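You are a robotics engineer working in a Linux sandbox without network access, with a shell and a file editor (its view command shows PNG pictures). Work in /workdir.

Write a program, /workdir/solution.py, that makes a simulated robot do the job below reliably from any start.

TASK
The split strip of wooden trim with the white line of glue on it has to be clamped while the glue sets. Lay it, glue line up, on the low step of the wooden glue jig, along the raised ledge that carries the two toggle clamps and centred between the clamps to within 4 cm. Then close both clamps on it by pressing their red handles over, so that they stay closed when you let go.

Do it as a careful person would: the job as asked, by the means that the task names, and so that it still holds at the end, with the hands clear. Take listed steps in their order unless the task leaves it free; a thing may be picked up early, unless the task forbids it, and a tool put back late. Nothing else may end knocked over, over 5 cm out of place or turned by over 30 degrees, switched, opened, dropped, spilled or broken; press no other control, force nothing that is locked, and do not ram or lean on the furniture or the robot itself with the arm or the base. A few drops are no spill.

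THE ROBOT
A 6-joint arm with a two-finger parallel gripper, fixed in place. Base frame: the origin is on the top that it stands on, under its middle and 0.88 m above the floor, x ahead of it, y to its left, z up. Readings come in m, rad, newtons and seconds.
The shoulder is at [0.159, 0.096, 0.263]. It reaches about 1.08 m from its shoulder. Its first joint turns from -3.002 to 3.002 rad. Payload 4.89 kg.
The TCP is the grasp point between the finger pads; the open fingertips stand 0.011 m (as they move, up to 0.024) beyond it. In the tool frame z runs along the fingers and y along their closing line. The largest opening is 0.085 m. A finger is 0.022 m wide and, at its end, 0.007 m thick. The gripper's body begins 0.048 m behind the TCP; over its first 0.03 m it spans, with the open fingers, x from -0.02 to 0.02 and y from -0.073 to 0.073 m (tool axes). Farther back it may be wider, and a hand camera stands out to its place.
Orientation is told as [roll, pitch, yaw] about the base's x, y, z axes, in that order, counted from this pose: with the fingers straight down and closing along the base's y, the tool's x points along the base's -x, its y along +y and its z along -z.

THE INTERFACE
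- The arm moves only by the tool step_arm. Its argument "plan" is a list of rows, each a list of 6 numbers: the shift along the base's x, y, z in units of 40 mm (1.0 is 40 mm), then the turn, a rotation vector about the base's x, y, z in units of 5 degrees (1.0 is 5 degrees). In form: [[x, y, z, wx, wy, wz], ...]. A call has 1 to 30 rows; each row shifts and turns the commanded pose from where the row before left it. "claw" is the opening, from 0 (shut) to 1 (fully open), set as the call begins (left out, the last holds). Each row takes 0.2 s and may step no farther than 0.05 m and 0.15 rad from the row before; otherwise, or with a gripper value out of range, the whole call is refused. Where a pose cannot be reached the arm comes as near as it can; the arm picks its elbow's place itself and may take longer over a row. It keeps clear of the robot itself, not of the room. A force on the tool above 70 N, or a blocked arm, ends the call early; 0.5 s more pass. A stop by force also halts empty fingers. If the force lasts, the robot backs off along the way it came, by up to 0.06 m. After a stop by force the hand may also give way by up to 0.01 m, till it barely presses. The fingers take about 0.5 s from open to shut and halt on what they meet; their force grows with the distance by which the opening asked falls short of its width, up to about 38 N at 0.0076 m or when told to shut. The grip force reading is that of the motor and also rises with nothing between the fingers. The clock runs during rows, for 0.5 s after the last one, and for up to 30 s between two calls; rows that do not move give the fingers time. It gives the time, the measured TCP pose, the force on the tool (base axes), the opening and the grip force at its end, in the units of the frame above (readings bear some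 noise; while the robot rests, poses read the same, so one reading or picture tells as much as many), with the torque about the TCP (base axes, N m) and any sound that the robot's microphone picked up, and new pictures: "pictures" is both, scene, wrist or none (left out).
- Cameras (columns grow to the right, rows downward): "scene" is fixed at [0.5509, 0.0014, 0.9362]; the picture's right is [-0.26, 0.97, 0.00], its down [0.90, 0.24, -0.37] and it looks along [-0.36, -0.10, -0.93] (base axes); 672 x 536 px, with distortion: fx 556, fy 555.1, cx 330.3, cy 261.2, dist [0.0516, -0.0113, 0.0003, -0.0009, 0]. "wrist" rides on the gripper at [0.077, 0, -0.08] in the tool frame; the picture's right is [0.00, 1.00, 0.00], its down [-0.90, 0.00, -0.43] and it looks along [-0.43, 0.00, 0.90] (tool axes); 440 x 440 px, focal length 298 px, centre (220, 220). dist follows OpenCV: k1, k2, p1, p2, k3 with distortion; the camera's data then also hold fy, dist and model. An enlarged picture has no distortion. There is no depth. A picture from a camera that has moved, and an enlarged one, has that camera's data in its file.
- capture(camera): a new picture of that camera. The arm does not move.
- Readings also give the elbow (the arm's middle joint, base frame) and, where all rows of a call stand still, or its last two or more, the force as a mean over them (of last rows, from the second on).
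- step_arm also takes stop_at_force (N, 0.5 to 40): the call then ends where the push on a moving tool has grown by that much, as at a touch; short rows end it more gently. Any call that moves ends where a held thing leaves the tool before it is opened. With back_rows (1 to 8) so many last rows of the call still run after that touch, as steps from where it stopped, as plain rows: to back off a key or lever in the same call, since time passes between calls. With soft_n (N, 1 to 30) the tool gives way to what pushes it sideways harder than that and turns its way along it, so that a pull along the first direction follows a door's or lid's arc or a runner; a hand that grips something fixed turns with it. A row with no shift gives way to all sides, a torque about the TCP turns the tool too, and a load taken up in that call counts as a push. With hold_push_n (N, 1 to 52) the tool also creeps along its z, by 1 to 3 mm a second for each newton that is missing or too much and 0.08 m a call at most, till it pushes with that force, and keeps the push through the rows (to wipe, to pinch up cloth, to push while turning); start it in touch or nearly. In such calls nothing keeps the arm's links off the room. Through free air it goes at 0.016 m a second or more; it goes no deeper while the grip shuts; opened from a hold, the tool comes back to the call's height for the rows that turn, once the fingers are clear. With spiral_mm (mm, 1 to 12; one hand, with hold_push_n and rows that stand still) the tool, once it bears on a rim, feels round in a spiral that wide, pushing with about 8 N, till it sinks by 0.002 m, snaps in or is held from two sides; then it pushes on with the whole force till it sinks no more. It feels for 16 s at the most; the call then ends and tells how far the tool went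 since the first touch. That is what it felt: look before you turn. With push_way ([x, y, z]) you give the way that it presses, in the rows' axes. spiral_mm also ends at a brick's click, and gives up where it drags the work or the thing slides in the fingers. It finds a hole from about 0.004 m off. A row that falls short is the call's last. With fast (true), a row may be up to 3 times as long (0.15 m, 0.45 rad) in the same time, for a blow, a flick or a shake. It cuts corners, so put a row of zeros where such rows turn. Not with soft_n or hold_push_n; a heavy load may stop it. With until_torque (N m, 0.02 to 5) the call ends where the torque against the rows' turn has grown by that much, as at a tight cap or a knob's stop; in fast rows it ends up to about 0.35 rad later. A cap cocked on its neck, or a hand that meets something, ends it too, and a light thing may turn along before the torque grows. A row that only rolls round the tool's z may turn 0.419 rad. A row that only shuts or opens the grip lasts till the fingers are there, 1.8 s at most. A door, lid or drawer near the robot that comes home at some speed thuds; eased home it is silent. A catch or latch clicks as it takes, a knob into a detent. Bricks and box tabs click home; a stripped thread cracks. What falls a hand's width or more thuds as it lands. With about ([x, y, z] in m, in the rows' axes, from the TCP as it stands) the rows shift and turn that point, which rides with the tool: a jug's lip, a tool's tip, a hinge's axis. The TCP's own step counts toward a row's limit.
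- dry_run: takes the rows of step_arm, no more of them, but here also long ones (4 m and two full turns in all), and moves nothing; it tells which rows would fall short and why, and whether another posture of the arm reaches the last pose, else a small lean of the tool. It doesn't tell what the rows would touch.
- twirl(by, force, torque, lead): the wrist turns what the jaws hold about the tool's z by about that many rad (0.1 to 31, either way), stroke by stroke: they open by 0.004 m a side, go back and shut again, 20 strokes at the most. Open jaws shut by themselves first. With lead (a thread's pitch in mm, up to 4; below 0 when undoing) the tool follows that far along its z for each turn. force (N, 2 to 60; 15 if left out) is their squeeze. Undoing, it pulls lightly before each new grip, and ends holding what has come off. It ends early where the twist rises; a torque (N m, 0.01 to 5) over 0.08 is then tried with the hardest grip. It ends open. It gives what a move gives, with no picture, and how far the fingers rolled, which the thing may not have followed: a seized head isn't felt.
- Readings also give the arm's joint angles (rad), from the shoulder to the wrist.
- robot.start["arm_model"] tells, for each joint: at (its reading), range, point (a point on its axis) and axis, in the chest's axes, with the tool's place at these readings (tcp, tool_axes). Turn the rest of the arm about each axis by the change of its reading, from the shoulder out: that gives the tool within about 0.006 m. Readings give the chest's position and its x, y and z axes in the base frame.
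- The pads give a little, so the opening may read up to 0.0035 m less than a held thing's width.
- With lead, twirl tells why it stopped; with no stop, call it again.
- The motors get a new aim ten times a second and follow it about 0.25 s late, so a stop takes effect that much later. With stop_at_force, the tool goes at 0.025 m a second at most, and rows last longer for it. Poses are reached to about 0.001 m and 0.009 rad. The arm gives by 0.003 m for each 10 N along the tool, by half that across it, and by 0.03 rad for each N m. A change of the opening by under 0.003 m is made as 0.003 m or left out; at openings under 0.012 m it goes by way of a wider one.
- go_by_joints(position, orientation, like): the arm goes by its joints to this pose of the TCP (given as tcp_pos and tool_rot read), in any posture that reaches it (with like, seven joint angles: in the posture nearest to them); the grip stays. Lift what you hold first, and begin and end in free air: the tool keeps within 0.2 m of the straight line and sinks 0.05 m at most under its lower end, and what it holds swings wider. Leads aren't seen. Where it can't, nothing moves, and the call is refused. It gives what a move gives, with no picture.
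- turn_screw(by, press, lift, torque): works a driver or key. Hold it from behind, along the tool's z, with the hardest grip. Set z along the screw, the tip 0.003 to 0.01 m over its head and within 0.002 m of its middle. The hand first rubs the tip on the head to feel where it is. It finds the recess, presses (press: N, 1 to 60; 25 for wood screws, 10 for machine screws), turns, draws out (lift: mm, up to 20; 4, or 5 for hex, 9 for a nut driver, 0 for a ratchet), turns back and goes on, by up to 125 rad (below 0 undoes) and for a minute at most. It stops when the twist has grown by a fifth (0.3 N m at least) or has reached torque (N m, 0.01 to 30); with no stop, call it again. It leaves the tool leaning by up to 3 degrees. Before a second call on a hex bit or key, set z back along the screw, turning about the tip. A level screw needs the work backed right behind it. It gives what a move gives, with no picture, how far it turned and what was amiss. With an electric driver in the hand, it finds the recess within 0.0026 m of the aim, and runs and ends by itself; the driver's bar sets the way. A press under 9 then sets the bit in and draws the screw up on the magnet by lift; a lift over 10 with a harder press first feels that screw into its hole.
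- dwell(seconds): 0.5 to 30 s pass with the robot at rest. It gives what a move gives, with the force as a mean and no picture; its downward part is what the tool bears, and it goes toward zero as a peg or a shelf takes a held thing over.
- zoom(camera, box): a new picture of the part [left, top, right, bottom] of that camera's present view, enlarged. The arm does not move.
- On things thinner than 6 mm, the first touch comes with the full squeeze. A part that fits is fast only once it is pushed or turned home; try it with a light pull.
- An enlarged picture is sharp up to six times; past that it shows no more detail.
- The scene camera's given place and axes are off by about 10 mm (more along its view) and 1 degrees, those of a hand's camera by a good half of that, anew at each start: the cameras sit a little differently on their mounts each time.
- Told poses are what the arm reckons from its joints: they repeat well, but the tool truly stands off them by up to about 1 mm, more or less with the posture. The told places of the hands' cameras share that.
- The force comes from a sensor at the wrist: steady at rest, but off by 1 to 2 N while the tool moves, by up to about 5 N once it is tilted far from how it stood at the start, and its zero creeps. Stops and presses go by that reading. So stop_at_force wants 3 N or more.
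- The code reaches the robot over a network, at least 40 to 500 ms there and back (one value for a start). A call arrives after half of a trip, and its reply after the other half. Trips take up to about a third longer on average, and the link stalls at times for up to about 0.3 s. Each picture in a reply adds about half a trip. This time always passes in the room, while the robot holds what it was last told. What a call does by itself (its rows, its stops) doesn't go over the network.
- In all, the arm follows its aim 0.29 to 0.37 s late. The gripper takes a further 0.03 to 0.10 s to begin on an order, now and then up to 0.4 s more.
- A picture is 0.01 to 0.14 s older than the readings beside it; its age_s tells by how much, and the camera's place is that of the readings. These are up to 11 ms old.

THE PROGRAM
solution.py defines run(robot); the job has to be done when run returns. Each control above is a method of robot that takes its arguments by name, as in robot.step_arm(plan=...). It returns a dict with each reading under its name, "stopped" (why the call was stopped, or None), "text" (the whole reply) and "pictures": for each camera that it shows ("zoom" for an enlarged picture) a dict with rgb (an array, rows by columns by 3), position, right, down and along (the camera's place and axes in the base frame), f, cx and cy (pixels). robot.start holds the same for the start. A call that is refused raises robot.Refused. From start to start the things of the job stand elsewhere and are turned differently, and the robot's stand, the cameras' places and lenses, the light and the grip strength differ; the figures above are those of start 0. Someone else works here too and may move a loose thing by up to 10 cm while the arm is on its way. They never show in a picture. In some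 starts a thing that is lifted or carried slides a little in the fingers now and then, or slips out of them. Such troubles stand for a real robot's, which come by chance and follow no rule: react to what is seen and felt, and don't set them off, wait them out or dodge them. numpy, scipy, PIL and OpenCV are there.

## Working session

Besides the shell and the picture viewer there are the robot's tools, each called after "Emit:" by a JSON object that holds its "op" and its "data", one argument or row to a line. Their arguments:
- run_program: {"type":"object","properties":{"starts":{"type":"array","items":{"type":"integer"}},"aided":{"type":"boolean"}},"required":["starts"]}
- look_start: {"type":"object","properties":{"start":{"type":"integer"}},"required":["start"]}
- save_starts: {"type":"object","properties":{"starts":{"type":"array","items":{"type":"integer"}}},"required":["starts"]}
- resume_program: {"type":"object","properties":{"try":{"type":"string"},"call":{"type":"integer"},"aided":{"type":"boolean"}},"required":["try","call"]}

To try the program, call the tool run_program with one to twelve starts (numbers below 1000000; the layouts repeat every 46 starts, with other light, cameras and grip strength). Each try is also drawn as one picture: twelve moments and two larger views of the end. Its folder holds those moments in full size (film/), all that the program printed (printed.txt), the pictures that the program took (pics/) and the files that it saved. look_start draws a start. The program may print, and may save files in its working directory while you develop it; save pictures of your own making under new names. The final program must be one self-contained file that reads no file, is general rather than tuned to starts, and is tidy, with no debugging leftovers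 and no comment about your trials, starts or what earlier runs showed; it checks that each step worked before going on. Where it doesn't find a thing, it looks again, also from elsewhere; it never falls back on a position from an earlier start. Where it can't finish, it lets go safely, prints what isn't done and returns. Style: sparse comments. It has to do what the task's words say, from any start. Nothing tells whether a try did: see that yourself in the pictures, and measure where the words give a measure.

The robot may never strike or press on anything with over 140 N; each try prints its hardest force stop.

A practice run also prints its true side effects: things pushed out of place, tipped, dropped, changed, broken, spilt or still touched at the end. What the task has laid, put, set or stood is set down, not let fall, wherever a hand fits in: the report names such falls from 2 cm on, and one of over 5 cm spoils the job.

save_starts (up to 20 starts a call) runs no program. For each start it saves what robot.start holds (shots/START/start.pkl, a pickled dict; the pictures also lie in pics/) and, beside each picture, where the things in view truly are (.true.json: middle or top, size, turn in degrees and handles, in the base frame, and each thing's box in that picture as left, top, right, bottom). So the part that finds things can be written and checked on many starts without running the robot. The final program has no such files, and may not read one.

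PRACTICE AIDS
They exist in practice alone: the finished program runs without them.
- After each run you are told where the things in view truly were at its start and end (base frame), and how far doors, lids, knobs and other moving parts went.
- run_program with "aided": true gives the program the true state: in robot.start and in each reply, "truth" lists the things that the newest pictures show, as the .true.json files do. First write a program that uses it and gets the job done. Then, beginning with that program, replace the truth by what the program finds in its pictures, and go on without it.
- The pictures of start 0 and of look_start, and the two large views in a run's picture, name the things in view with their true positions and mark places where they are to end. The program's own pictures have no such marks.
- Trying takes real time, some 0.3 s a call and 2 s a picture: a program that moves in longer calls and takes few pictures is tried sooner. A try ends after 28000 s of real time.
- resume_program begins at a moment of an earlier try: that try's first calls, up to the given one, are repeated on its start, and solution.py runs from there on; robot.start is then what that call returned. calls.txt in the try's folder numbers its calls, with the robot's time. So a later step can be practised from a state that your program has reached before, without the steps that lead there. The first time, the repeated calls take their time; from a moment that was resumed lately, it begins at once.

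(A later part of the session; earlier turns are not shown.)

Emit:
{"op": "run_program", "data": {
  "starts": [30,33,9,44],
  "aided": true
}}

```text
start 30: the program ran to its end; ended at 615 s after 479 calls; force stops 0; side effects: none; picture: runs/018_start30/film.png
truly, at the start (base frame, m): split pine trim middle [0.406, 0.104, 0.011], turned 10.0 degrees; glue jig bed top [0.43, -0.065, 0.018], turned -180.0 degrees; left toggle clamp middle [0.52, -0.187, 0.143], turned to -80.0 degrees (shut -80.0, open 0.0); right toggle clamp middle [0.34, -0.187, 0.143], turned to -80.0 degrees (shut -80.0, open 0.0); left toggle clamp rubber pad middle [0.52, -0.096, 0.128], slid to -0.0 (shut 0.0, open 0.007); left toggle clamp arm middle [0.52, -0.129, 0.107], turned to -69.4 degrees (shut -75.0, open 4.0); right toggle clamp rubber pad middle [0.34, -0.096, 0.128], slid to -0.0 (shut 0.0, open 0.007); right toggle clamp arm middle [0.34, -0.129, 0.107], turned to -69.4 degrees (shut -75.0, open 4.0)
truly, at the end (base frame, m): split pine trim middle [0.437, -0.056, 0.029], turned 0.0 degrees; glue jig bed top [0.43, -0.065, 0.018], turned -180.0 degrees; left toggle clamp middle [0.52, -0.187, 0.143], turned to -80.0 degrees (shut -80.0, open 0.0); right toggle clamp middle [0.34, -0.187, 0.143], turned to -80.0 degrees (shut -80.0, open 0.0); left toggle clamp rubber pad middle [0.52, -0.096, 0.128], slid to -0.0 (shut 0.0, open 0.007); left toggle clamp arm middle [0.52, -0.129, 0.107], turned to -69.4 degrees (shut -75.0, open 4.0); right toggle clamp rubber pad middle [0.34, -0.096, 0.128], slid to -0.0 (shut 0.0, open 0.007); right toggle clamp arm middle [0.34, -0.129, 0.107], turned to -69.4 degrees (shut -75.0, open 4.0); sanding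 block middle [0.615, 0.049, 0.015], turned 90.0 degrees; brass hinges drawer middle [0.377, -0.022, -0.133], slid to 0.0 (shut 0.0, open 0.38)
truly, parts that move: left toggle clamp turns from -80 (shut) to 0 (open) degrees: -80 at the start, -80 to -80 on the way, -80 at the end; right toggle clamp turns from -80 (shut) to 0 (open) degrees: -80 at the start, -80 to -80 on the way, -80 at the end; left toggle clamp rubber pad slides from 0 (shut) to 7 (open) mm: -0 at the start, -0 to -0 on the way, -0 at the end; left toggle clamp arm turns from -75 (shut) to 4 (open) degrees: -69.4 at the start, -69.4 to -69.4 on the way, -69.4 at the end; right toggle clamp rubber pad slides from 0 (shut) to 7 (open) mm: -0 at the start, -0 to -0 on the way, -0 at the end; right toggle clamp arm turns from -75 (shut) to 4 (open) degrees: -69.4 at the start, -69.4 to -69.4 on the way, -69.4 at the end; brass hinges drawer slides from 0 (shut) to 380 (open) mm: 0 at the start, 0 to 0 on the way, 0 at the end; barrel bolts drawer slides from 0 (shut) to 380 (open) mm: 0 at the start, 0 to 0 on the way, 0 at the end
drop (0.06, 0) -> (array([0.009, 0.084, 0.022]), 1.0, 90)
  took 93 (array([0.008, 0.008, 0.029]), 1.0, 0)
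drop (0.062, 4) -> (array([0.003, 0.091, 0.022]), 3.0, 90)
  took 90 (array([0.008, 0.007, 0.029]), 0.0, 0)
drop (0.058, -4) -> (array([0.014, 0.074, 0.02 ]), 0.0, 28)
  took 56 (array([0.008, 0.007, 0.029]), 0.0, 0)
drop (0.064, -2) -> (array([0.012, 0.089, 0.022]), 0.0, 90)
  took 90 (array([0.01 , 0.007, 0.029]), 0.0, 0)
drop (0.057, 1) -> (array([0.005, 0.08 , 0.022]), 0.0, 90)
  took 91 (array([0.008, 0.007, 0.029]), 0.0, 0)
drop (0.061, 2) -> (array([0.007, 0.085, 0.022]), 2.0, 90)
  took 89 (array([0.008, 0.008, 0.029]), 0.0, 0)
drop (0.063, 0) -> (array([0.01 , 0.086, 0.022]), 0.0, 90)
  took 89 (array([0.009, 0.008, 0.029]), 0.0, 0)

start 33: the program ran to its end; ended at 803 s after 579 calls; force stops 0; side effects: none; picture: runs/018_start33/film.png
truly, at the start (base frame, m): split pine trim middle [0.218, 0.241, 0.011], turned -119.0 degrees; glue jig bed top [0.35, 0.187, 0.018], turned -135.0 degrees; left toggle clamp middle [0.5, 0.165, 0.143], turned to -80.0 degrees (shut -80.0, open 0.0); right toggle clamp middle [0.373, 0.037, 0.143], turned to -80.0 degrees (shut -80.0, open 0.0); left toggle clamp rubber pad middle [0.436, 0.229, 0.128], slid to -0.0 (shut 0.0, open 0.007); left toggle clamp arm middle [0.459, 0.206, 0.107], turned to -69.4 degrees (shut -75.0, open 4.0); right toggle clamp rubber pad middle [0.309, 0.101, 0.128], slid to -0.0 (shut 0.0, open 0.007); sanding block middle [0.403, 0.396, 0.015], turned 135.0 degrees; right toggle clamp arm middle [0.332, 0.078, 0.107], turned to -69.4 degrees (shut -75.0, open 4.0)
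truly, at the end (base frame, m): split pine trim middle [0.335, 0.183, 0.029], turned -135.0 degrees; glue jig bed top [0.35, 0.187, 0.018], turned -135.0 degrees; left toggle clamp middle [0.5, 0.165, 0.143], turned to -80.0 degrees (shut -80.0, open 0.0); right toggle clamp middle [0.373, 0.037, 0.143], turned to -80.0 degrees (shut -80.0, open 0.0); left toggle clamp rubber pad middle [0.436, 0.229, 0.128], slid to -0.0 (shut 0.0, open 0.007); left toggle clamp arm middle [0.459, 0.206, 0.107], turned to -69.4 degrees (shut -75.0, open 4.0); right toggle clamp rubber pad middle [0.309, 0.101, 0.128], slid to -0.0 (shut 0.0, open 0.007); right toggle clamp arm middle [0.332, 0.078, 0.107], turned to -69.4 degrees (shut -75.0, open 4.0); sanding block middle [0.403, 0.396, 0.015], turned 135.0 degrees; brass hinges drawer middle [0.282, 0.181, -0.133], slid to 0.0 (shut 0.0, open 0.38)
truly, parts that move: left toggle clamp turns from -80 (shut) to 0 (open) degrees: -80 at the start, -80 to -80 on the way, -80 at the end; right toggle clamp turns from -80 (shut) to 0 (open) degrees: -80 at the start, -80 to -80 on the way, -80 at the end; left toggle clamp rubber pad slides from 0 (shut) to 7 (open) mm: -0 at the start, -0 to -0 on the way, -0 at the end; left toggle clamp arm turns from -75 (shut) to 4 (open) degrees: -69.4 at the start, -69.4 to -69.4 on the way, -69.4 at the end; right toggle clamp rubber pad slides from 0 (shut) to 7 (open) mm: -0 at the start, -0 to -0 on the way, -0 at the end; right toggle clamp arm turns from -75 (shut) to 4 (open) degrees: -69.4 at the start, -69.4 to -69.4 on the way, -69.4 at the end; brass hinges drawer slides from 0 (shut) to 380 (open) mm: 0 at the start, 0 to 0 on the way, 0 at the end; barrel bolts drawer slides from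 0 (shut) to 380 (open) mm: 0 at the start, 0 to 0 on the way, 0 at the end
drop (0.06, 0) -> (array([-0.014,  0.07 ,  0.021]), -135.0, 33)
  took 99 (array([-0.011, -0.005,  0.029]), -131.0, 0)
drop (0.062, 4) -> (array([-0.017,  0.091,  0.022]), -133.0, 90)
  took 111 (array([-0.013,  0.006,  0.029]), -135.0, 0)
drop (0.058, -4) -> (array([-0.007,  0.088,  0.022]), -138.0, 90)
  took 108 (array([-0.013,  0.006,  0.029]), -135.0, 0)
drop (0.064, -2) -> (array([-0.016,  0.079,  0.02 ]), -137.0, 27)
  took 55 (array([-0.013,  0.044,  0.029]), -135.0, 0)
drop (0.057, 1) -> (array([-0.015,  0.072,  0.021]), -135.0, 31)
  took 59 (array([-0.013,  0.007,  0.029]), -135.0, 0)
drop (0.061, 2) -> (array([-0.015,  0.088,  0.022]), -132.0, 90)
  took 96 (array([-0.013,  0.007,  0.029]), -135.0, 0)
drop (0.063, 0) -> (array([-0.013,  0.083,  0.022]), -137.0, 90)
  took 255 (array([-0.013,  0.007,  0.029]), -135.0, 0)

start 9: the program ran to its end; ended at 567 s after 454 calls; force stops 0; side effects: none; picture: runs/018_start9/film.png
truly, at the start (base frame, m): split pine trim middle [0.431, 0.045, 0.011], turned 0.0 degrees; glue jig bed top [0.43, -0.115, 0.018], turned -180.0 degrees; left toggle clamp middle [0.52, -0.237, 0.143], turned to -80.0 degrees (shut -80.0, open 0.0); right toggle clamp middle [0.34, -0.237, 0.143], turned to -80.0 degrees (shut -80.0, open 0.0); left toggle clamp rubber pad middle [0.52, -0.146, 0.128], slid to -0.0 (shut 0.0, open 0.007); sanding block middle [0.647, 0.02, 0.015], turned 90.0 degrees; left toggle clamp arm middle [0.52, -0.179, 0.107], turned to -69.4 degrees (shut -75.0, open 4.0); right toggle clamp rubber pad middle [0.34, -0.146, 0.128], slid to -0.0 (shut 0.0, open 0.007)
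truly, at the end (base frame, m): split pine trim middle [0.437, -0.108, 0.029], turned 0.0 degrees; glue jig bed top [0.43, -0.115, 0.018], turned -180.0 degrees; left toggle clamp middle [0.52, -0.237, 0.143], turned to -80.0 degrees (shut -80.0, open 0.0); right toggle clamp middle [0.34, -0.237, 0.143], turned to -80.0 degrees (shut -80.0, open 0.0); left toggle clamp rubber pad middle [0.52, -0.146, 0.128], slid to -0.0 (shut 0.0, open 0.007); left toggle clamp arm middle [0.52, -0.179, 0.107], turned to -69.4 degrees (shut -75.0, open 4.0); right toggle clamp rubber pad middle [0.34, -0.146, 0.128], slid to -0.0 (shut 0.0, open 0.007); right toggle clamp arm middle [0.34, -0.179, 0.107], turned to -69.4 degrees (shut -75.0, open 4.0); sanding block middle [0.647, 0.02, 0.015], turned 90.0 degrees
truly, parts that move: left toggle clamp turns from -80 (shut) to 0 (open) degrees: -80 at the start, -80 to -80 on the way, -80 at the end; right toggle clamp turns from -80 (shut) to 0 (open) degrees: -80 at the start, -80 to -80 on the way, -80 at the end; left toggle clamp rubber pad slides from 0 (shut) to 7 (open) mm: -0 at the start, -0 to -0 on the way, -0 at the end; left toggle clamp arm turns from -75 (shut) to 4 (open) degrees: -69.4 at the start, -69.4 to -69.4 on the way, -69.4 at the end; right toggle clamp rubber pad slides from 0 (shut) to 7 (open) mm: -0 at the start, -0 to -0 on the way, -0 at the end; right toggle clamp arm turns from -75 (shut) to 4 (open) degrees: -69.4 at the start, -69.4 to -69.4 on the way, -69.4 at the end; brass hinges drawer slides from 0 (shut) to 380 (open) mm: 0 at the start, 0 to 0 on the way, 0 at the end; barrel bolts drawer slides from 0 (shut) to 380 (open) mm: 0 at the start, 0 to 0 on the way, 0 at the end
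drop (0.06, 0) -> (array([-0.001,  0.191,  0.011]), 0.0, 0)
  took 60 (array([0.006, 0.008, 0.029]), 0.0, 0)
drop (0.062, 4) -> (array([0.   , 0.094, 0.022]), 2.0, 90)
  took 87 (array([0.006, 0.007, 0.029]), 0.0, 0)
drop (0.058, -4) -> (array([0.009, 0.074, 0.02 ]), 0.0, 29)
  took 54 (array([0.007, 0.008, 0.029]), 0.0, 0)
drop (0.064, -2) -> (array([0.006, 0.091, 0.022]), -3.0, 90)
  took 87 (array([0.006, 0.007, 0.029]), 0.0, 0)
drop (0.057, 1) -> (array([0.006, 0.086, 0.022]), 1.0, 90)
  took 88 (array([0.006, 0.008, 0.029]), 0.0, 0)
drop (0.061, 2) -> (array([0.002, 0.093, 0.022]), 0.0, 90)
  took 87 (array([0.005, 0.008, 0.029]), 0.0, 0)
drop (0.063, 0) -> (array([0.008, 0.085, 0.022]), 0.0, 90)
  took 87 (array([0.006, 0.007, 0.029]), 0.0, 0)

start 44: the program ran to its end; ended at 184 s after 144 calls; force stops 0; side effects: none; picture: runs/018_start44/film.png
truly, at the start (base frame, m): split pine trim middle [0.412, 0.078, 0.011], turned 1.0 degrees; glue jig bed top [0.43, -0.115, 0.018], turned -180.0 degrees; left toggle clamp middle [0.52, -0.237, 0.143], turned to -80.0 degrees (shut -80.0, open 0.0); right toggle clamp middle [0.34, -0.237, 0.143], turned to -80.0 degrees (shut -80.0, open 0.0); right toggle clamp arm middle [0.34, -0.179, 0.107], turned to -69.4 degrees (shut -75.0, open 4.0); right toggle clamp rubber pad middle [0.34, -0.146, 0.128], slid to -0.0 (shut 0.0, open 0.007); left toggle clamp arm middle [0.52, -0.179, 0.107], turned to -69.4 degrees (shut -75.0, open 4.0); left toggle clamp rubber pad middle [0.52, -0.146, 0.128], slid to -0.0 (shut 0.0, open 0.007)
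truly, at the end (base frame, m): split pine trim middle [0.432, 0.004, 0.011], turned 3.0 degrees; glue jig bed top [0.43, -0.115, 0.018], turned -180.0 degrees; left toggle clamp middle [0.52, -0.237, 0.143], turned to -80.0 degrees (shut -80.0, open 0.0); right toggle clamp middle [0.34, -0.237, 0.143], turned to -80.0 degrees (shut -80.0, open 0.0); sanding block middle [0.643, 0.02, 0.015], turned 90.0 degrees
truly, parts that move: left toggle clamp turns from -80 (shut) to 0 (open) degrees: -80 at the start, -80 to -80 on the way, -80 at the end; right toggle clamp turns from -80 (shut) to 0 (open) degrees: -80 at the start, -80 to -80 on the way, -80 at the end; right toggle clamp arm turns from -75 (shut) to 4 (open) degrees: -69.4 at the start, -69.4 to -69.4 on the way, -69.4 at the end; right toggle clamp rubber pad slides from 0 (shut) to 7 (open) mm: -0 at the start, -0 to -0 on the way, -0 at the end; left toggle clamp arm turns from -75 (shut) to 4 (open) degrees: -69.4 at the start, -69.4 to -69.4 on the way, -69.4 at the end; left toggle clamp rubber pad slides from 0 (shut) to 7 (open) mm: -0 at the start, -0 to -0 on the way, -0 at the end; brass hinges drawer slides from 0 (shut) to 380 (open) mm: 0 at the start, 0 to 0 on the way, 0 at the end; barrel bolts drawer slides from 0 (shut) to 380 (open) mm: 0 at the start, 0 to 0 on the way, 0 at the end
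drop (0.06, 0) -> (array([0.007, 0.07 , 0.021]), 0.0, 34)
  took 66 (array([0.007, 0.007, 0.029]), 0.0, 0)
drop (0.062, 4) -> (array([0.002, 0.119, 0.011]), 3.0, 180)
FAILED the trim was not found (array([0.002, 0.119, 0.011]), 3.0, 180)
```

```bash
cd /workdir; for s in 30 33 9 44; do echo == $s; grep -v shows runs/018_start$s/log.txt | grep -A3 DROP | cut -c1-90 | grep -v '^--' | sed 's/array//; s/  */ /g' | paste -sd' ' | sed 's/DROP/\nDROP/g'; done
```

```text
== 30

DROP (0.06, 0) (([0.009, 0.084, 0.022]), 1.0, 90) trim h [9.8 1.4] -E 191 trim h [45.5 46. ] -E 191 trim h [14.8 28.8] [-2.7 73.6 21.8] [-90. 0. 1.] EE 213 
DROP (0.062, 4) (([0.003, 0.091, 0.022]), 3.0, 90) trim h [44. 44.4] -E 191 trim h [44.4 45.3] -E 190 trim h [15.1 28. ] [-8.1 79.1 20.9] [-90. 0. 3.1] -E 195 
DROP (0.058, -4) (([0.014, 0.074, 0.02 ]), 0.0, 28) trim h [26.4 33.8] [ 2.2 71.2 10.4] [-26.1 0.3 -0.1] EE 221 grasp 8 0 0.013 0.051 u -0.003 grip 0.0439 34.1 
DROP (0.064, -2) (([0.012, 0.089, 0.022]), 0.0, 90) trim h [44.7 45.2] -E 191 trim h [44.6 45.1] EE 191 trim h [15. 29.5] [-0.3 78.8 22.2] [-90. 0.1 -0.2] EE 212 
DROP (0.057, 1) (([0.005, 0.08 , 0.022]), 0.0, 90) trim h [44.6 45.1] -E 191 trim h [45.5 45.4] EE 191 trim h [17. 29.7] [-7. 70.4 22.7] [-90. 0. 0.5] -E 195 
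DROP (0.061, 2) (([0.007, 0.085, 0.022]), 2.0, 90) trim h [44.5 45.3] -E 191 trim h [45.5 45.6] -E 191 trim h [15.2 29. ] [-4.5 74.6 22.1] [-90. -0.1 2.2] EE 214 
DROP (0.063, 0) (([0.01 , 0.086, 0.022]), 0.0, 90) trim h [44.6 45.2] -E 191 trim h [45.7 45.8] EE 191 trim h [13.9 28.2] [-1.7 74.8 21.1] [-90. 0.1 -0.3] EE 213
== 33

DROP (0.06, 0) (([-0.014, 0.07 , 0.021]), -135.0, 33) trim h [35.5 28. ] [-4.3 61.5 14.7] [-39. -0.3 0.2] EE 223 grasp 8 0 0.013 0.051 u -0.003 trim h [22.7 22.7] [-15.8 137. 0. ] [ 0. 0. -1.1] EE 216 
DROP (0.062, 4) (([-0.017, 0.091, 0.022]), -133.0, 90) trim h [29.1 17.3] [-5.7 81.1 23.2] [-90. -0.6 2.4] EE 211 edge grip 0.022 trim h [22.3 22.6] [-11.3 110. 0. ] [ 0. 0. -0.4] EE 216 
DROP (0.058, -4) (([-0.007, 0.088, 0.022]), -138.0, 90) trim h [16.2 28.2] [ 4.6 76.3 22.2] [-90. -0. -3.5] -- 185 trim h [29. 15.2] [ 2.1 76.4 22.1] [-90. -0.1 -3.4] EE 214 edge grip 0.022 
DROP (0.064, -2) (([-0.016, 0.079, 0.02 ]), -137.0, 27) trim h [33.6 27.4] [-6.1 73.6 10.9] [-27. -0. -1.9] EE 222 grasp 8 0 0.013 0.051 u -0.003 grip 0.0441 41.7 
DROP (0.057, 1) (([-0.015, 0.072, 0.021]), -135.0, 31) trim h [34.3 27. ] [-4.7 65.6 11.6] [-30.1 0.1 -0. ] EE 222 grasp 8 0 0.013 0.051 u -0.003 grip 0.0441 41.8 
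DROP (0.061, 2) (([-0.015, 0.088, 0.022]), -132.0, 90) trim h [29.6 17.9] [-6.5 78.5 24.2] [-90. -0.3 2.8] -E 199 edge grip 0.022 trim h [22.6 22.7] [ -8.9 111.2 0. ] [ 0. 0. -0.4] EE 216 
DROP (0.063, 0) (([-0.013, 0.083, 0.022]), -137.0, 90) trim h [30.2 17.4] [-4.4 72.8 23.8] [-90. -0.3 -1.8] EE 215 edge grip 0.022 trim h [28.1 17.2] [ 5. 114.7 22.7] [-90. -0.4 -0.6] -- 189
== 9

DROP (0.06, 0) (([-0.001, 0.191, 0.011]), 0.0, 0) trim h [22.6 22.2] [ -9.5 192. 0. ] [0. 0. 0.2] EE 216 grasp 8 0 0.005 0.062 u -0.003 grip 0.0439 41.1 
DROP (0.062, 4) (([0. , 0.094, 0.022]), 2.0, 90) trim h [45. 44.5] -E 190 trim h [44.4 43.8] -E 191 trim h [15.6 28.6] [-8.8 82.7 22.1] [-90. -0.2 2.3] EE 213 
DROP (0.058, -4) (([0.009, 0.074, 0.02 ]), 0.0, 29) trim h [26.2 32.7] [ 0.2 70.3 9.7] [-26.1 0.1 -0.1] EE 221 grasp 8 0 0.013 0.051 u -0.003 grip 0.0439 40.8 
DROP (0.064, -2) (([0.006, 0.091, 0.022]), -3.0, 90) trim h [44.4 44. ] -E 191 trim h [43.9 43.9] EE 191 trim h [14.7 27.7] [-3.6 80.5 21.2] [-90. -0.3 -3. ] EE 215 
DROP (0.057, 1) (([0.006, 0.086, 0.022]), 1.0, 90) trim h [45.1 44.5] -E 191 trim h [44.5 44.3] EE 191 trim h [14.9 28. ] [-3.2 74.6 21.4] [-90. -0.2 0.8] EE 213 
DROP (0.061, 2) (([0.002, 0.093, 0.022]), 0.0, 90) trim h [44.9 44.9] -E 191 trim h [44.7 44.3] EE 191 trim h [14.5 27.7] [-7.1 81.4 21.1] [-90. -0.2 0.5] EE 215 
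DROP (0.063, 0) (([0.008, 0.085, 0.022]), 0.0, 90) trim h [ 8.1 -1.2] -E 191 trim h [44.3 44.4] EE 191 trim h [16.5 29.1] [-1.5 75.1 22.8] [-90. -0.3 -0. ] EE 213
== 44

DROP (0.06, 0) (([0.007, 0.07 , 0.021]), 0.0, 34) trim h [26.8 34.4] [-3.5 65.4 11.6] [-30.1 0.2 -0.1] EE 221 grasp 8 0 0.013 0.051 u -0.003 grip 0.0442 43.7 
DROP (0.062, 4) (([0.002, 0.119, 0.011]), 3.0, 180) trim h [-840.9 -851.8] -- 75 trim h [-853.4 -848. ] -- 75
```

```bash
cd /workdir && ls && cat build.sh && wc -l src/* && cat src/a_head.py src/b_see.py
```

```text
build.sh
cal.pkl
data.py
geo.py
mont.py
pics
runs
shots
solution.py
src
start0
summ.py
t1.py
t2.py
t3.py
t4.py
t5.py
t6.py
vis.py
#!/bin/bash
cd /workdir; cat src/[a-e]_*.py "$@" > solution.py; python3 -c "import solution"
   66 src/a_head.py
  249 src/b_see.py
   62 src/c_arm.py
  143 src/d_model.py
  304 src/e_job.py
   27 src/x_drop.py
   37 src/x_note.py
    1 src/x_set.py
   35 src/x_stage.py
   18 src/x_t.py
  942 total
"""Lays the glued trim on the glue jig and closes both toggle clamps on it.

Jig frame: origin on the bench under the trim's place, u along the ledge, v from the ledge across the low step.
"""
import itertools

import cv2
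import numpy as np
from scipy import ndimage
from scipy.optimize import least_squares
from scipy.spatial.transform import Rotation

UP = np.array([0.0, 0.0, 1.0])
HAND_DOWN = np.diag([-1.0, 1.0, -1.0])
FULL_GAP = 0.085
PLATE = ([-0.3, -0.22, 0.065], [0.155, 0.14, 0.105])
FREE_HEIGHT = 0.21

JIG_HALF = 0.20
STEP_TOP, STEP_FRONT = 0.018, 0.055
LEDGE_TOP, LEDGE_FRONT, LEDGE_BACK = 0.040, -0.035, -0.145
LABEL_V, LABEL_SIZE = -0.090, np.array([0.090, 0.040])
CORNER_SIGNS = np.array([[1, 1], [-1, 1], [-1, -1], [1, -1]])
BOLTS = np.array([[-0.18, 0.035, 0.0205], [0.18, 0.035, 0.0205]])
CLAMPS = {"left": 0.09, "right": -0.09}
PIVOT_V, PIVOT_Z = -0.080, 0.066
OPEN, SHUT = np.radians(-29.0), np.radians(51.0)

TRIM_LENGTH, TRIM_WIDTH, TRIM_HEIGHT = 0.26, 0.044, 0.022
GLUE_LENGTH, GLUE_SKEW = 0.22, 0.0635
GLUE_OFF_CENTRE = 0.010
CARRY_HEIGHT, LAY_V, HOME_V = 0.036, 0.007, -0.009


class Failed(Exception):
    pass


def unit(v):
    return v / np.linalg.norm(v)


def turned(axis, angle):
    return Rotation.from_rotvec(np.multiply(axis, angle)).as_matrix()


def line_angle(angle):
    return (angle + np.pi / 2) % np.pi - np.pi / 2


class Frame:
    """A level frame on the bench."""

    def __init__(self, x, y, yaw):
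        self.origin, self.yaw, self.axes = np.array([x, y, 0.0]), yaw, turned(UP, yaw)

    def to_base(self, points):
        return np.asarray(points, float) @ self.axes.T + self.origin

    def to_local(self, points):
        return (np.asarray(points, float) - self.origin) @ self.axes

    def moved(self, u, v, turn=0.0):
        return Frame(*self.to_base([u, v, 0])[:2], self.yaw + turn)


class View:
    """A picture with its camera; mount corrects the camera's told pose, in its own axes."""

    def __init__(self, picture, mount=(0.0,) * 6):
        self.picture = picture
        told = Rotation.from_matrix(np.column_stack([picture[k] for k in ("right", "down", "along")]))
        self.position = picture["position"] + told.apply(np.array(mount[:3]))
        self.axes = (told * Rotation.from_rotvec(np.array(mount[3:]))).as_matrix()

    def pixels(self, points):
        c = self.picture
        p = (np.asarray(points, float) - self.position) @ self.axes
        depth = np.maximum(p[..., 2], 1e-3)
        x, y = np.clip(p[..., 0] / depth, -1.5, 1.5), np.clip(p[..., 1] / depth, -1.5, 1.5)
        k1, k2, p1, p2, k3 = c.get("dist", np.zeros(5))
        r2 = x * x + y * y
        gain = 1 + r2 * (k1 + r2 * (k2 + r2 * k3))
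        x, y = (x * gain + 2 * p1 * x * y + p2 * (r2 + 2 * x * x),
                y * gain + 2 * p2 * x * y + p1 * (r2 + 2 * y * y))
        return np.stack([c["cx"] - 0.5 + c["f"] * x, c["cy"] - 0.5 + c.get("fy", c["f"]) * y], -1)

    def colours(self, points):
        uv = self.pixels(points).astype(np.float32)
        return cv2.remap(self.picture["rgb"].astype(np.float32), uv[..., 0], uv[..., 1], cv2.INTER_LINEAR)

    def plan(self, frame, z, half, pitch):
        """The picture laid out on a level patch: its colours and the points they belong to."""
        u, v = np.meshgrid(*(np.arange(-h, h + pitch / 2, pitch) for h in half))
        points = frame.to_base(np.stack([u, v, np.full_like(u, z)], -1))
        return self.colours(points), points

    def onto(self, points, anchor, normal):
        """Slides points along their lines of sight onto a plane."""
        rays = points - self.position
        return self.position + rays * ((anchor - self.position) @ normal / (rays @ normal))[..., None]


def paleness(rgb):
    return np.log((rgb[..., 2] + 8) / (rgb[..., 0] + 8))


def is_red(rgb):
    r, g, b = np.moveaxis(rgb, -1, 0)
    return (r > 1.9 * g + 8) & (r > 1.9 * b) & (g < 1.6 * b + 8)


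def is_wood(rgb):
    r, g, b = np.moveaxis(rgb, -1, 0)
    return (r > 1.05 * g) & (r > 1.3 * b) & (g > 1.06 * b) & (r > 25)


def handle_point(u, angle, radius):
    return np.array([u, PIVOT_V + radius * np.sin(angle), PIVOT_Z + radius * np.cos(angle)])


def handle_redness(view, jig, u, angle):
    """The share of the red grip that shows red if the handle stands at that angle."""
    points = [[handle_point(u + du, angle, r) for r in np.linspace(0.095, 0.14, 10)] for du in (-0.004, 0, 0.004)]
    return is_red(view.colours(jig.to_base(points))).mean()


def handle_angle(view, jig, u):
    """The angle at which the red grip shows, or NaN."""
    angles = np.radians(np.arange(-40, 65))
    red = np.array([handle_redness(view, jig, u, angle) for angle in angles])
    return np.median(angles[red > 0.95 * red.max()]) if red.max() > 0.6 else np.nan


def find_labels(view, around, half):
    """Pale rectangles of the label's size at the ledge's height, the best first."""
    pitch = 0.0015
    rgb, _ = view.plan(around, LEDGE_TOP, half, pitch)
    pale = cv2.GaussianBlur(paleness(rgb), (0, 0), 0.8)
    pale[rgb.max(-1) < 25] = -2
    found = []
    for level in np.arange(-1.0, 0.05, 0.05):
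        for contour in cv2.findContours(np.uint8(pale > level), cv2.RETR_LIST, cv2.CHAIN_APPROX_SIMPLE)[0]:
            area = cv2.contourArea(contour)
            if not 0.6 < area * pitch ** 2 / LABEL_SIZE.prod() < 1.4:
                continue
            (col, row), (a, b), angle = cv2.minAreaRect(contour)
            if a < b:
                a, b, angle = b, a, angle + 90
            misfit = np.abs(np.array([a + 1, b + 1]) * pitch / LABEL_SIZE - 1).max()
            if misfit < 0.2 and area > 0.82 * a * b:
                label = around.moved(col * pitch - half[0], row * pitch - half[1], np.radians(angle))
                found.append((0.3 * misfit - area / (a * b), label))
    return [label for _, label in sorted(found, key=lambda f: f[0])]


def label_corners(view, label):
    """The label's corners from its four edges, or None where an edge is not straight."""
    corners = label.to_base(np.column_stack([CORNER_SIGNS * LABEL_SIZE / 2, np.full(4, LEDGE_TOP)]))
    along = np.linspace(0.12, 0.88, 24)
    for reach in (0.006, 0.004):
        across = np.linspace(-reach, reach, 41)
        lines = []
        for a, b in zip(corners, np.roll(corners, -1, 0)):
            out = unit(np.cross(b - a, UP))
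            blue = view.colours(a + along[:, None, None] * (b - a) + across[:, None] * out)[..., 2]
            fall = -ndimage.gaussian_filter(blue, (1.0, 2.0), order=(0, 1), mode="nearest")
            weight = np.maximum(fall - 0.6 * fall.max(1, keepdims=True), 0) + 1e-9
            edge = weight @ across / weight.sum(1)
            slope, shift = np.polyfit(along, edge, 1)
            if np.std(edge - slope * along) > 0.0007:
                return None
            lines.append(np.cross([*(a + shift * out)[:2], 1], [*(b + (shift + slope) * out)[:2], 1]))
        meet = np.cross(np.roll(lines, 1, 0), lines)
        corners = np.column_stack([meet[:, :2] / meet[:, 2:], np.full(4, LEDGE_TOP)])
    return corners


def jig_from_corners(corners):
    along = CORNER_SIGNS[:, 0] @ corners
    return Frame(*corners.mean(0)[:2], np.arctan2(along[1], along[0])).moved(0, -LABEL_V)


def find_jig(view):
    """The jig's rough place: a label with red handles standing beside it."""
    best, most = None, 0.6
    for label in find_labels(view, Frame(0.2, 0.0, 0.0), (0.8, 0.8))[:12]:
        for turn in (0.0, np.pi):
            corners = label_corners(view, label.moved(0, 0, turn))
            jig = label.moved(0, 0, turn).moved(0, -LABEL_V) if corners is None else jig_from_corners(corners)
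            score = sum(max(handle_redness(view, jig, u + du, OPEN) for du in (-0.006, 0, 0.006))
                        for u in CLAMPS.values())
            if score > most + 0.1:
                best, most = jig, score
    return best


def find_bolt(view, jig, bolt):
    pitch = 0.0005
    rgb, points = view.plan(jig.moved(*bolt[:2]), bolt[2], (0.017, 0.017), pitch)
    pale = cv2.GaussianBlur(paleness(rgb), (0, 0), 1.0)
    pale -= np.median(pale)
    blob = cv2.GaussianBlur(pale, (0, 0), 5)[14:-14, 14:-14]
    row, col = np.add(np.unravel_index(blob.argmax(), blob.shape), 14)
    parts = ndimage.label(pale > 0.5 * blob.max())[0]
    head = points[ndimage.binary_fill_holes(parts == parts[row, col])]
    if blob.max() < 0.15 or not 0.6e-4 < len(head) * pitch ** 2 < 2.6e-4 or head.std(0).max() > 0.0055:
        return None
    return head.mean(0)


def jig_marks(view, jig):
    """The label's corners and the bolts in the jig's frame, with the pixels where they show; or None."""
    for label in find_labels(view, jig.moved(0, LABEL_V), (0.11, 0.085))[:4]:
        turn = line_angle(label.yaw - jig.yaw)
        corners = label_corners(view, Frame(*label.origin[:2], jig.yaw + turn))
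        if corners is None or abs(turn) > 0.2:
            continue
        marks = [[u, LABEL_V + v, LEDGE_TOP] for u, v in CORNER_SIGNS * LABEL_SIZE / 2]
        seen = list(corners)
        for bolt in BOLTS:
            head = find_bolt(view, jig_from_corners(corners), bolt)
            if head is not None:
                marks.append(bolt)
                seen.append(head)
        return np.array(marks), view.pixels(seen)
    return None


def fit_jig(sightings, jig):
    """The jig's place and the hand camera's mounting error that fit all pictures, and the misfit in pixels."""
    def errors(x):
        rows = [x[3:6] / 0.005, x[6:9] / 0.008]
        for picture, marks, pixels in sightings:
            rows.append((View(picture, x[3:]).pixels(Frame(*x[:3]).to_base(marks)) - pixels).ravel() / 0.5)
        return np.concatenate(rows)

    fit = least_squares(errors, np.r_[jig.origin[:2], jig.yaw, np.zeros(6)], loss="soft_l1", x_scale=0.003)
    return Frame(*fit.x[:3]), fit.x[3:], 0.5 * np.percentile(np.abs(fit.fun[6:]), 80)


def frame_through(a, b):
    return Frame(*(a + b)[:2] / 2, np.arctan2(b[1] - a[1], b[0] - a[0]))


class Glue:
    """A glue line as one view shows it at an assumed height; true_ends tells which tips are not merely hidden."""

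    def __init__(self, view, tips, true_ends, seen):
        self.view, self.tips, self.true_ends, self.seen = view, tips, true_ends, seen
        self.frame = frame_through(*tips)

    def at_height(self, z):
        return self.view.onto(self.tips, z * UP, UP)


def trace_glue(view, seed, z, shade=0.7):
    """Follows a pale line with wood on both sides from a seed frame; shade is how unevenly these may be lit."""
    pitch, reach = 0.001, 0.25
    for _ in range(3):
        rgb = cv2.blur(view.plan(seed, z, (reach, 0.014), pitch)[0], (3, 1))
        tone = np.log(rgb + 10)
        every = np.arange(rgb.shape[1])
        peak = 11 + cv2.GaussianBlur(tone[..., 2], (0, 0), 1.0)[11:18].argmax(0)
        left, right = (tone[peak + side * np.arange(6, 9)[:, None], every].mean(0) for side in (-1, 1))
        beside = np.maximum(left, right)
        rise = tone[peak, every] - beside
        on = (rise[:, 2] > 0.16) & (rise[:, 2] > rise[:, 0] + 0.06) & (np.abs(left - right).max(1) < shade)
        if on.sum() < 30:
            return None
        runs, count = ndimage.label(on & (rise[:, 2] > 0.4 * np.median(rise[on, 2])))
        span = int(1.12 * GLUE_LENGTH / pitch)
        first = np.convolve(runs > 0, np.ones(span), "valid").argmax()
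        wood = is_wood(np.exp(left) - 10) & is_wood(np.exp(right) - 10)
        good = np.bincount((runs * wood)[first:first + span], minlength=count + 1) >= 18
        cols = np.flatnonzero(good[runs] & (runs > 0))
        if len(cols) < 30:
            return None
        rows = peak[cols] + np.arange(-4, 5)[:, None]
        blue = rgb[rows, cols, 2]
        weight = np.maximum(blue - 0.5 * (blue.max(0) + np.exp(beside[cols, 2]) - 10), 0) + 1e-9
        offset = ((weight * rows).sum(0) / weight.sum(0) - 14) * pitch
        along = cols * pitch - reach
        slope, shift = np.polyfit(along, offset, 1)
        tips = seed.to_base([[u, shift + slope * u, z] for u in along[[0, -1]]])
        seed = frame_through(*tips)
    if np.std(offset - slope * along) > 0.0007 or np.ptp(along) > 1.14 * GLUE_LENGTH:
        return None
    true_ends = []
    for end, way in ((cols[0], -1), (cols[-1], 1)):
        beyond = tone[8:21, np.clip(end + way * np.arange(3, 7), 0, every[-1])]
        step = beyond.mean((0, 1)) - 0.5 * (left + right)[end - 4 * way]
        even = np.ptp(beyond[..., 2].mean(1)) < min(0.3, 0.7 * rise[end - 4 * way, 2])
        true_ends.append(even and np.abs(step).max() < 0.25)
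    return Glue(view, tips, true_ends, len(cols) * pitch)


def find_glue(view, around, half, z=0.03):
    """The longest glue line on a patch of the bench, or None."""
    rgb, points = view.plan(around, z, half, 0.001)
    blue = cv2.GaussianBlur(np.log(rgb[..., 2] + 10), (0, 0), 1.0)
    ridge = cv2.morphologyEx(blue, cv2.MORPH_TOPHAT, cv2.getStructuringElement(cv2.MORPH_ELLIPSE, (11, 11)))
    parts, _ = ndimage.label((ridge > 0.2) & is_wood(cv2.medianBlur(np.uint8(rgb), 15)), np.ones((3, 3)))
    seeds = []
    for k, box in enumerate(ndimage.find_objects(parts), 1):
        xy = points[box][parts[box] == k][:, :2]
        if len(xy) > 60:
            spread, axes = np.linalg.eigh(np.cov(xy.T))
            if spread[1] > 0.009 ** 2 and spread[0] < 0.003 ** 2:
                seeds.append((spread[1], Frame(*xy.mean(0), np.arctan2(axes[1, 1], axes[0, 1]))))
    lines = [trace_glue(view, seed, z, shade=0.25) for _, seed in sorted(seeds, key=lambda s: -s[0])[:15]]
    best = max((line for line in lines if line and line.seen > 0.07), key=lambda line: line.seen, default=None)
    return best and (trace_glue(view, best.frame, z) or best)
```

```bash
cd /workdir && cat src/c_arm.py src/d_model.py
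```

```text
def tip_reach(gap):
    """How far the fingertips stand beyond the TCP at that opening."""
    return np.sqrt(0.0572 ** 2 - (gap / 2 - 0.005) ** 2) - 0.033


def hand_axes(axes, lean=0.0, roll=0.0):
    """The hand over a frame, closing along its y, its top leaning toward x and rolled toward -y."""
    return axes @ Rotation.from_euler("xy", [roll, lean]).as_matrix() @ HAND_DOWN


class Arm:
    """Moves the tool through poses, each a pair of the TCP's position and the tool's axes."""

    def __init__(self, robot):
        self.robot, self.state = robot, robot.start

    @property
    def pose(self):
        return np.array(self.state["tcp_pos"]), Rotation.from_euler("xyz", self.state["tool_rot"]).as_matrix() @ HAND_DOWN

    @property
    def gap(self):
        return self.state["finger_gap"]

    def rows(self, poses, step, turn):
        rows, (position, axes) = [], self.pose
        for goal, goal_axes in poses:
            shift, spin = goal - position, Rotation.from_matrix(goal_axes @ axes.T).as_rotvec()
            count = int(max(np.linalg.norm(shift) / step, np.linalg.norm(spin) / turn)) + 1
            rows += [[*(shift / 0.04 / count), *(np.degrees(spin) / 5 / count)]] * count
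            position, axes = goal, goal_axes
        return rows

    def reaches(self, *poses):
        rows = self.rows(poses, 0.1, 0.6)
        return len(rows) <= 30 and "would fall short" not in self.robot.dry_run(plan=rows)

    def move(self, *poses, step=0.035, touch=None, gap=None, **options):
        """Tells whether the tool got to the last pose without a stop."""
        if touch is not None:
            options["stop_at_force"] = touch
        if gap is not None:
            options["claw"] = gap / FULL_GAP
        rows = self.rows(poses, step, 0.12) + [[0.0] * 6]
        for first in range(0, len(rows), 30):
            self.state = self.robot.step_arm(plan=rows[first:first + 30], pictures="none", **options)
            options.pop("claw", None)
            if self.state["stopped"] or "out of reach" in self.state["text"]:
                return False
        return True

    def shift(self, by, **options):
        position, axes = self.pose
        return self.move((position + by, axes), **options)

    def grip(self, gap):
        self.state = self.robot.step_arm(plan=[[0.0] * 6] * 2, claw=gap / FULL_GAP, pictures="none")

    def picture(self, camera):
        return self.robot.capture(camera=camera)["pictures"][camera]


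def box_points(low, high, pitch):
    grid = np.meshgrid(*(np.linspace(a, b, int((b - a) / pitch) + 2) for a, b in zip(low, high)))
    return np.stack(grid, -1).reshape(-1, 3)


def box_distance(points, low, high):
    """The least signed distance of the points from a box."""
    outside = np.maximum(low - points, points - high)
    return (np.linalg.norm(np.maximum(outside, 0), axis=-1) + np.minimum(outside.max(-1), 0)).min()


def placed(points, pose):
    return pose[0] + np.asarray(points) @ pose[1].T


def raised(pose, by, way=UP):
    return pose[0] + by * way, pose[1]


def heading(axes):
    return np.arctan2(axes[1, 0], axes[0, 0])


def finger_points(gap):
    tip, inner = tip_reach(gap), gap / 2
    one = np.vstack([box_points([-0.011, inner, tip - 0.0065], [0.011, inner + 0.007, tip], 0.003),
                     box_points([-0.011, inner, tip - 0.038], [0.011, inner + 0.013, tip - 0.0065], 0.003)])
    return np.vstack([one, one * [1, -1, 1]])


def hand_points(gap):
    wide = 0.062 + 0.13 * gap
    return np.vstack([box_points([-0.02, -wide, -0.10], [0.02, wide, tip_reach(gap) - 0.038], 0.008),
                      box_points([-0.034, -0.034, -0.20], [0.034, 0.034, -0.085], 0.01),
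                      box_points([-0.058, -0.017, -0.125], [0.103, 0.017, -0.075], 0.008)])


BITES = [(0.005, 0.062), (0.005, 0.055), (0.005, 0.050), (0.013, 0.051)]
TRIM_POINTS = box_points([-TRIM_LENGTH / 2, -TRIM_WIDTH / 2, 0], [TRIM_LENGTH / 2, TRIM_WIDTH / 2, TRIM_HEIGHT], 0.003)
BENCH = [-2, -2, -1], [2, 2, 0]
STEP = [-JIG_HALF, LEDGE_BACK, -1], [JIG_HALF, STEP_FRONT, STEP_TOP]
LEDGE = [-JIG_HALF, LEDGE_BACK, -1], [JIG_HALF, LEDGE_FRONT, LEDGE_TOP]
GROUND = [BENCH, STEP, LEDGE]
OPEN_CLAMPS = [box for u in CLAMPS.values() for box in (([u - 0.026, -0.11, 0], [u + 0.026, -0.05, 0.08]),
                                                        ([u - 0.014, -0.16, 0.08], [u + 0.014, -0.04, 0.20]),
                                                        ([u - 0.014, -0.06, 0.11], [u + 0.014, -0.017, 0.16]))]


def jig_clearance(jig, points, boxes):
    local = jig.to_local(points)
    return min(box_distance(local, *box) for box in boxes)


def hand_fits(jig, pose, gap):
    hand = placed(hand_points(gap), pose)
    return (jig_clearance(jig, placed(finger_points(gap), pose), GROUND) > 0.0025
            and jig_clearance(jig, hand, GROUND + OPEN_CLAMPS) > 0.0055 and box_distance(hand, *PLATE) > 0.008)


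def trim_under(glue, tips, jig, roll=0.0):
    """The trim's pose, as the middle of its underside and its axes, from the glue line's seen tips."""
    along = unit(tips[1] - tips[0])
    middle = tips.mean(0)
    if sum(glue.true_ends) == 1:
        middle = tips[0] + along * GLUE_LENGTH / 2 if glue.true_ends[0] else tips[1] - along * GLUE_LENGTH / 2
    along *= np.sign(along @ jig.axes[:, 0])
    across = unit(np.cross(UP, along))
    axes = np.column_stack([along, across, np.cross(along, across)])
    axes = axes @ Rotation.from_euler("XZ", [roll, -GLUE_SKEW]).as_matrix()
    return middle - TRIM_HEIGHT * axes[:, 2], axes


def resting_trim(other, glue, jig):
    """How the trim rests, from two views of its glue line: flat, on its side or on the step's edge; else None."""
    def lift(trim, boxes=GROUND):
        return jig_clearance(jig, placed(TRIM_POINTS, trim), boxes)

    def unrest(trim):
        return max(abs(lift(trim, [BENCH])), abs(lift(trim, [STEP])))

    tips = glue.view.onto(glue.tips, other.view.position, np.cross(*(other.tips - other.view.position)))
    for level in (0.0, STEP_TOP):
        flat = trim_under(glue, glue.at_height(level + TRIM_HEIGHT), jig)
        u, v, _ = jig.to_local(flat[0])
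        borne = level == 0 or (abs(u) < JIG_HALF and v < STEP_FRONT + 0.003)
        if borne and lift(flat) > -0.003 and np.abs(tips[:, 2] - level - TRIM_HEIGHT).max() < 0.0045:
            return flat
    on_side = trim_under(glue, tips, jig, -np.pi / 2)
    if abs(on_side[1][2, 0]) < 0.025 and abs(lift(on_side)) < 0.004:
        return on_side
    tilted = min((trim_under(glue, tips, jig, roll) for roll in np.radians(np.arange(-56, 7))), key=unrest)
    return tilted if unrest(tilted) < 0.004 else None


def shows_trim_at(view, trim, sideways):
    """Whether the glue line lies where this pose of the trim puts it; None if no line shows there."""
    top, axes = placed([0, 0, TRIM_HEIGHT], trim), trim[1] @ turned(UP, GLUE_SKEW)
    for dv in np.arange(0, sideways, 0.005)[:, None] * [1, -1]:
        for shift in set(dv):
            glue = trace_glue(view, Frame(*top[:2], heading(axes)).moved(0, shift), top[2])
            if glue and glue.seen > 0.05:
                along, across, _ = ((view.onto(glue.tips, top, axes[:, 2]) - top) @ axes).T
                beyond = along * [-1, 1] - GLUE_LENGTH / 2
                note("  shows", (across * 1000).round(1), (beyond * 1000).round(), np.array(glue.true_ends) * 1)
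                return (np.abs(across).max() < sideways and beyond.max() < 0.012
                        and not np.any(glue.true_ends & (beyond < -0.018)))
    note("  shows no glue")
    return None


class Grasp:
    """A hold on the trim: the hand's lean, its place along the trim, the fingertips' height and first opening."""

    def __init__(self, lean, along, height, opening):
        self.lean, self.along, self.height, self.opening = lean, along, height, opening

    def pose(self, trim):
        tool = hand_axes(trim[1], self.lean)
        tip = placed([self.along, 0, self.height + 0.011 * np.sin(self.lean)], trim)
        return tip - tip_reach(TRIM_WIDTH) * tool[:, 2], tool


def grasps(jig, trim):
    """The holds that fit at the trim and on the step, each with the u at which it can lay the trim; the best first."""
    found = []
    for lean, along in itertools.product((8, 12, 16, 20, 25, 30), (0, 0.015, -0.015, 0.03, -0.03, 0.06, -0.06)):
        bites = (Grasp(np.radians(lean), along, *bite) for bite in BITES)
        grasp = next((g for g in bites if hand_fits(jig, g.pose(trim), g.opening)), None)
        for u in sorted(np.arange(-0.063, 0.06, 0.006), key=lambda u: abs(u + 0.005)) if grasp else ():
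            if hand_fits(jig, grasp.pose((jig.to_base([u, LAY_V, STEP_TOP]), jig.axes)), 0.05):
                cost = lean / 10 + 40 * abs(along) + 60 * abs(u) + 3 * (abs(u) > 0.018) + 300 * grasp.height
                found.append((cost, grasp, u))
                break
    return [choice[1:] for choice in sorted(found, key=lambda choice: choice[0])]


def fingertip_on(trim, along, across, lean):
    """The pose in which the shut fingers' lowest corner rests on the trim's top, that far beside the glue line."""
    tool = hand_axes(trim[1], np.radians(lean), np.radians(-15))
    spot = placed([along, across + along * GLUE_SKEW, TRIM_HEIGHT], trim)
    return spot - tool @ [-0.011, 0.007, tip_reach(0)], tool
```

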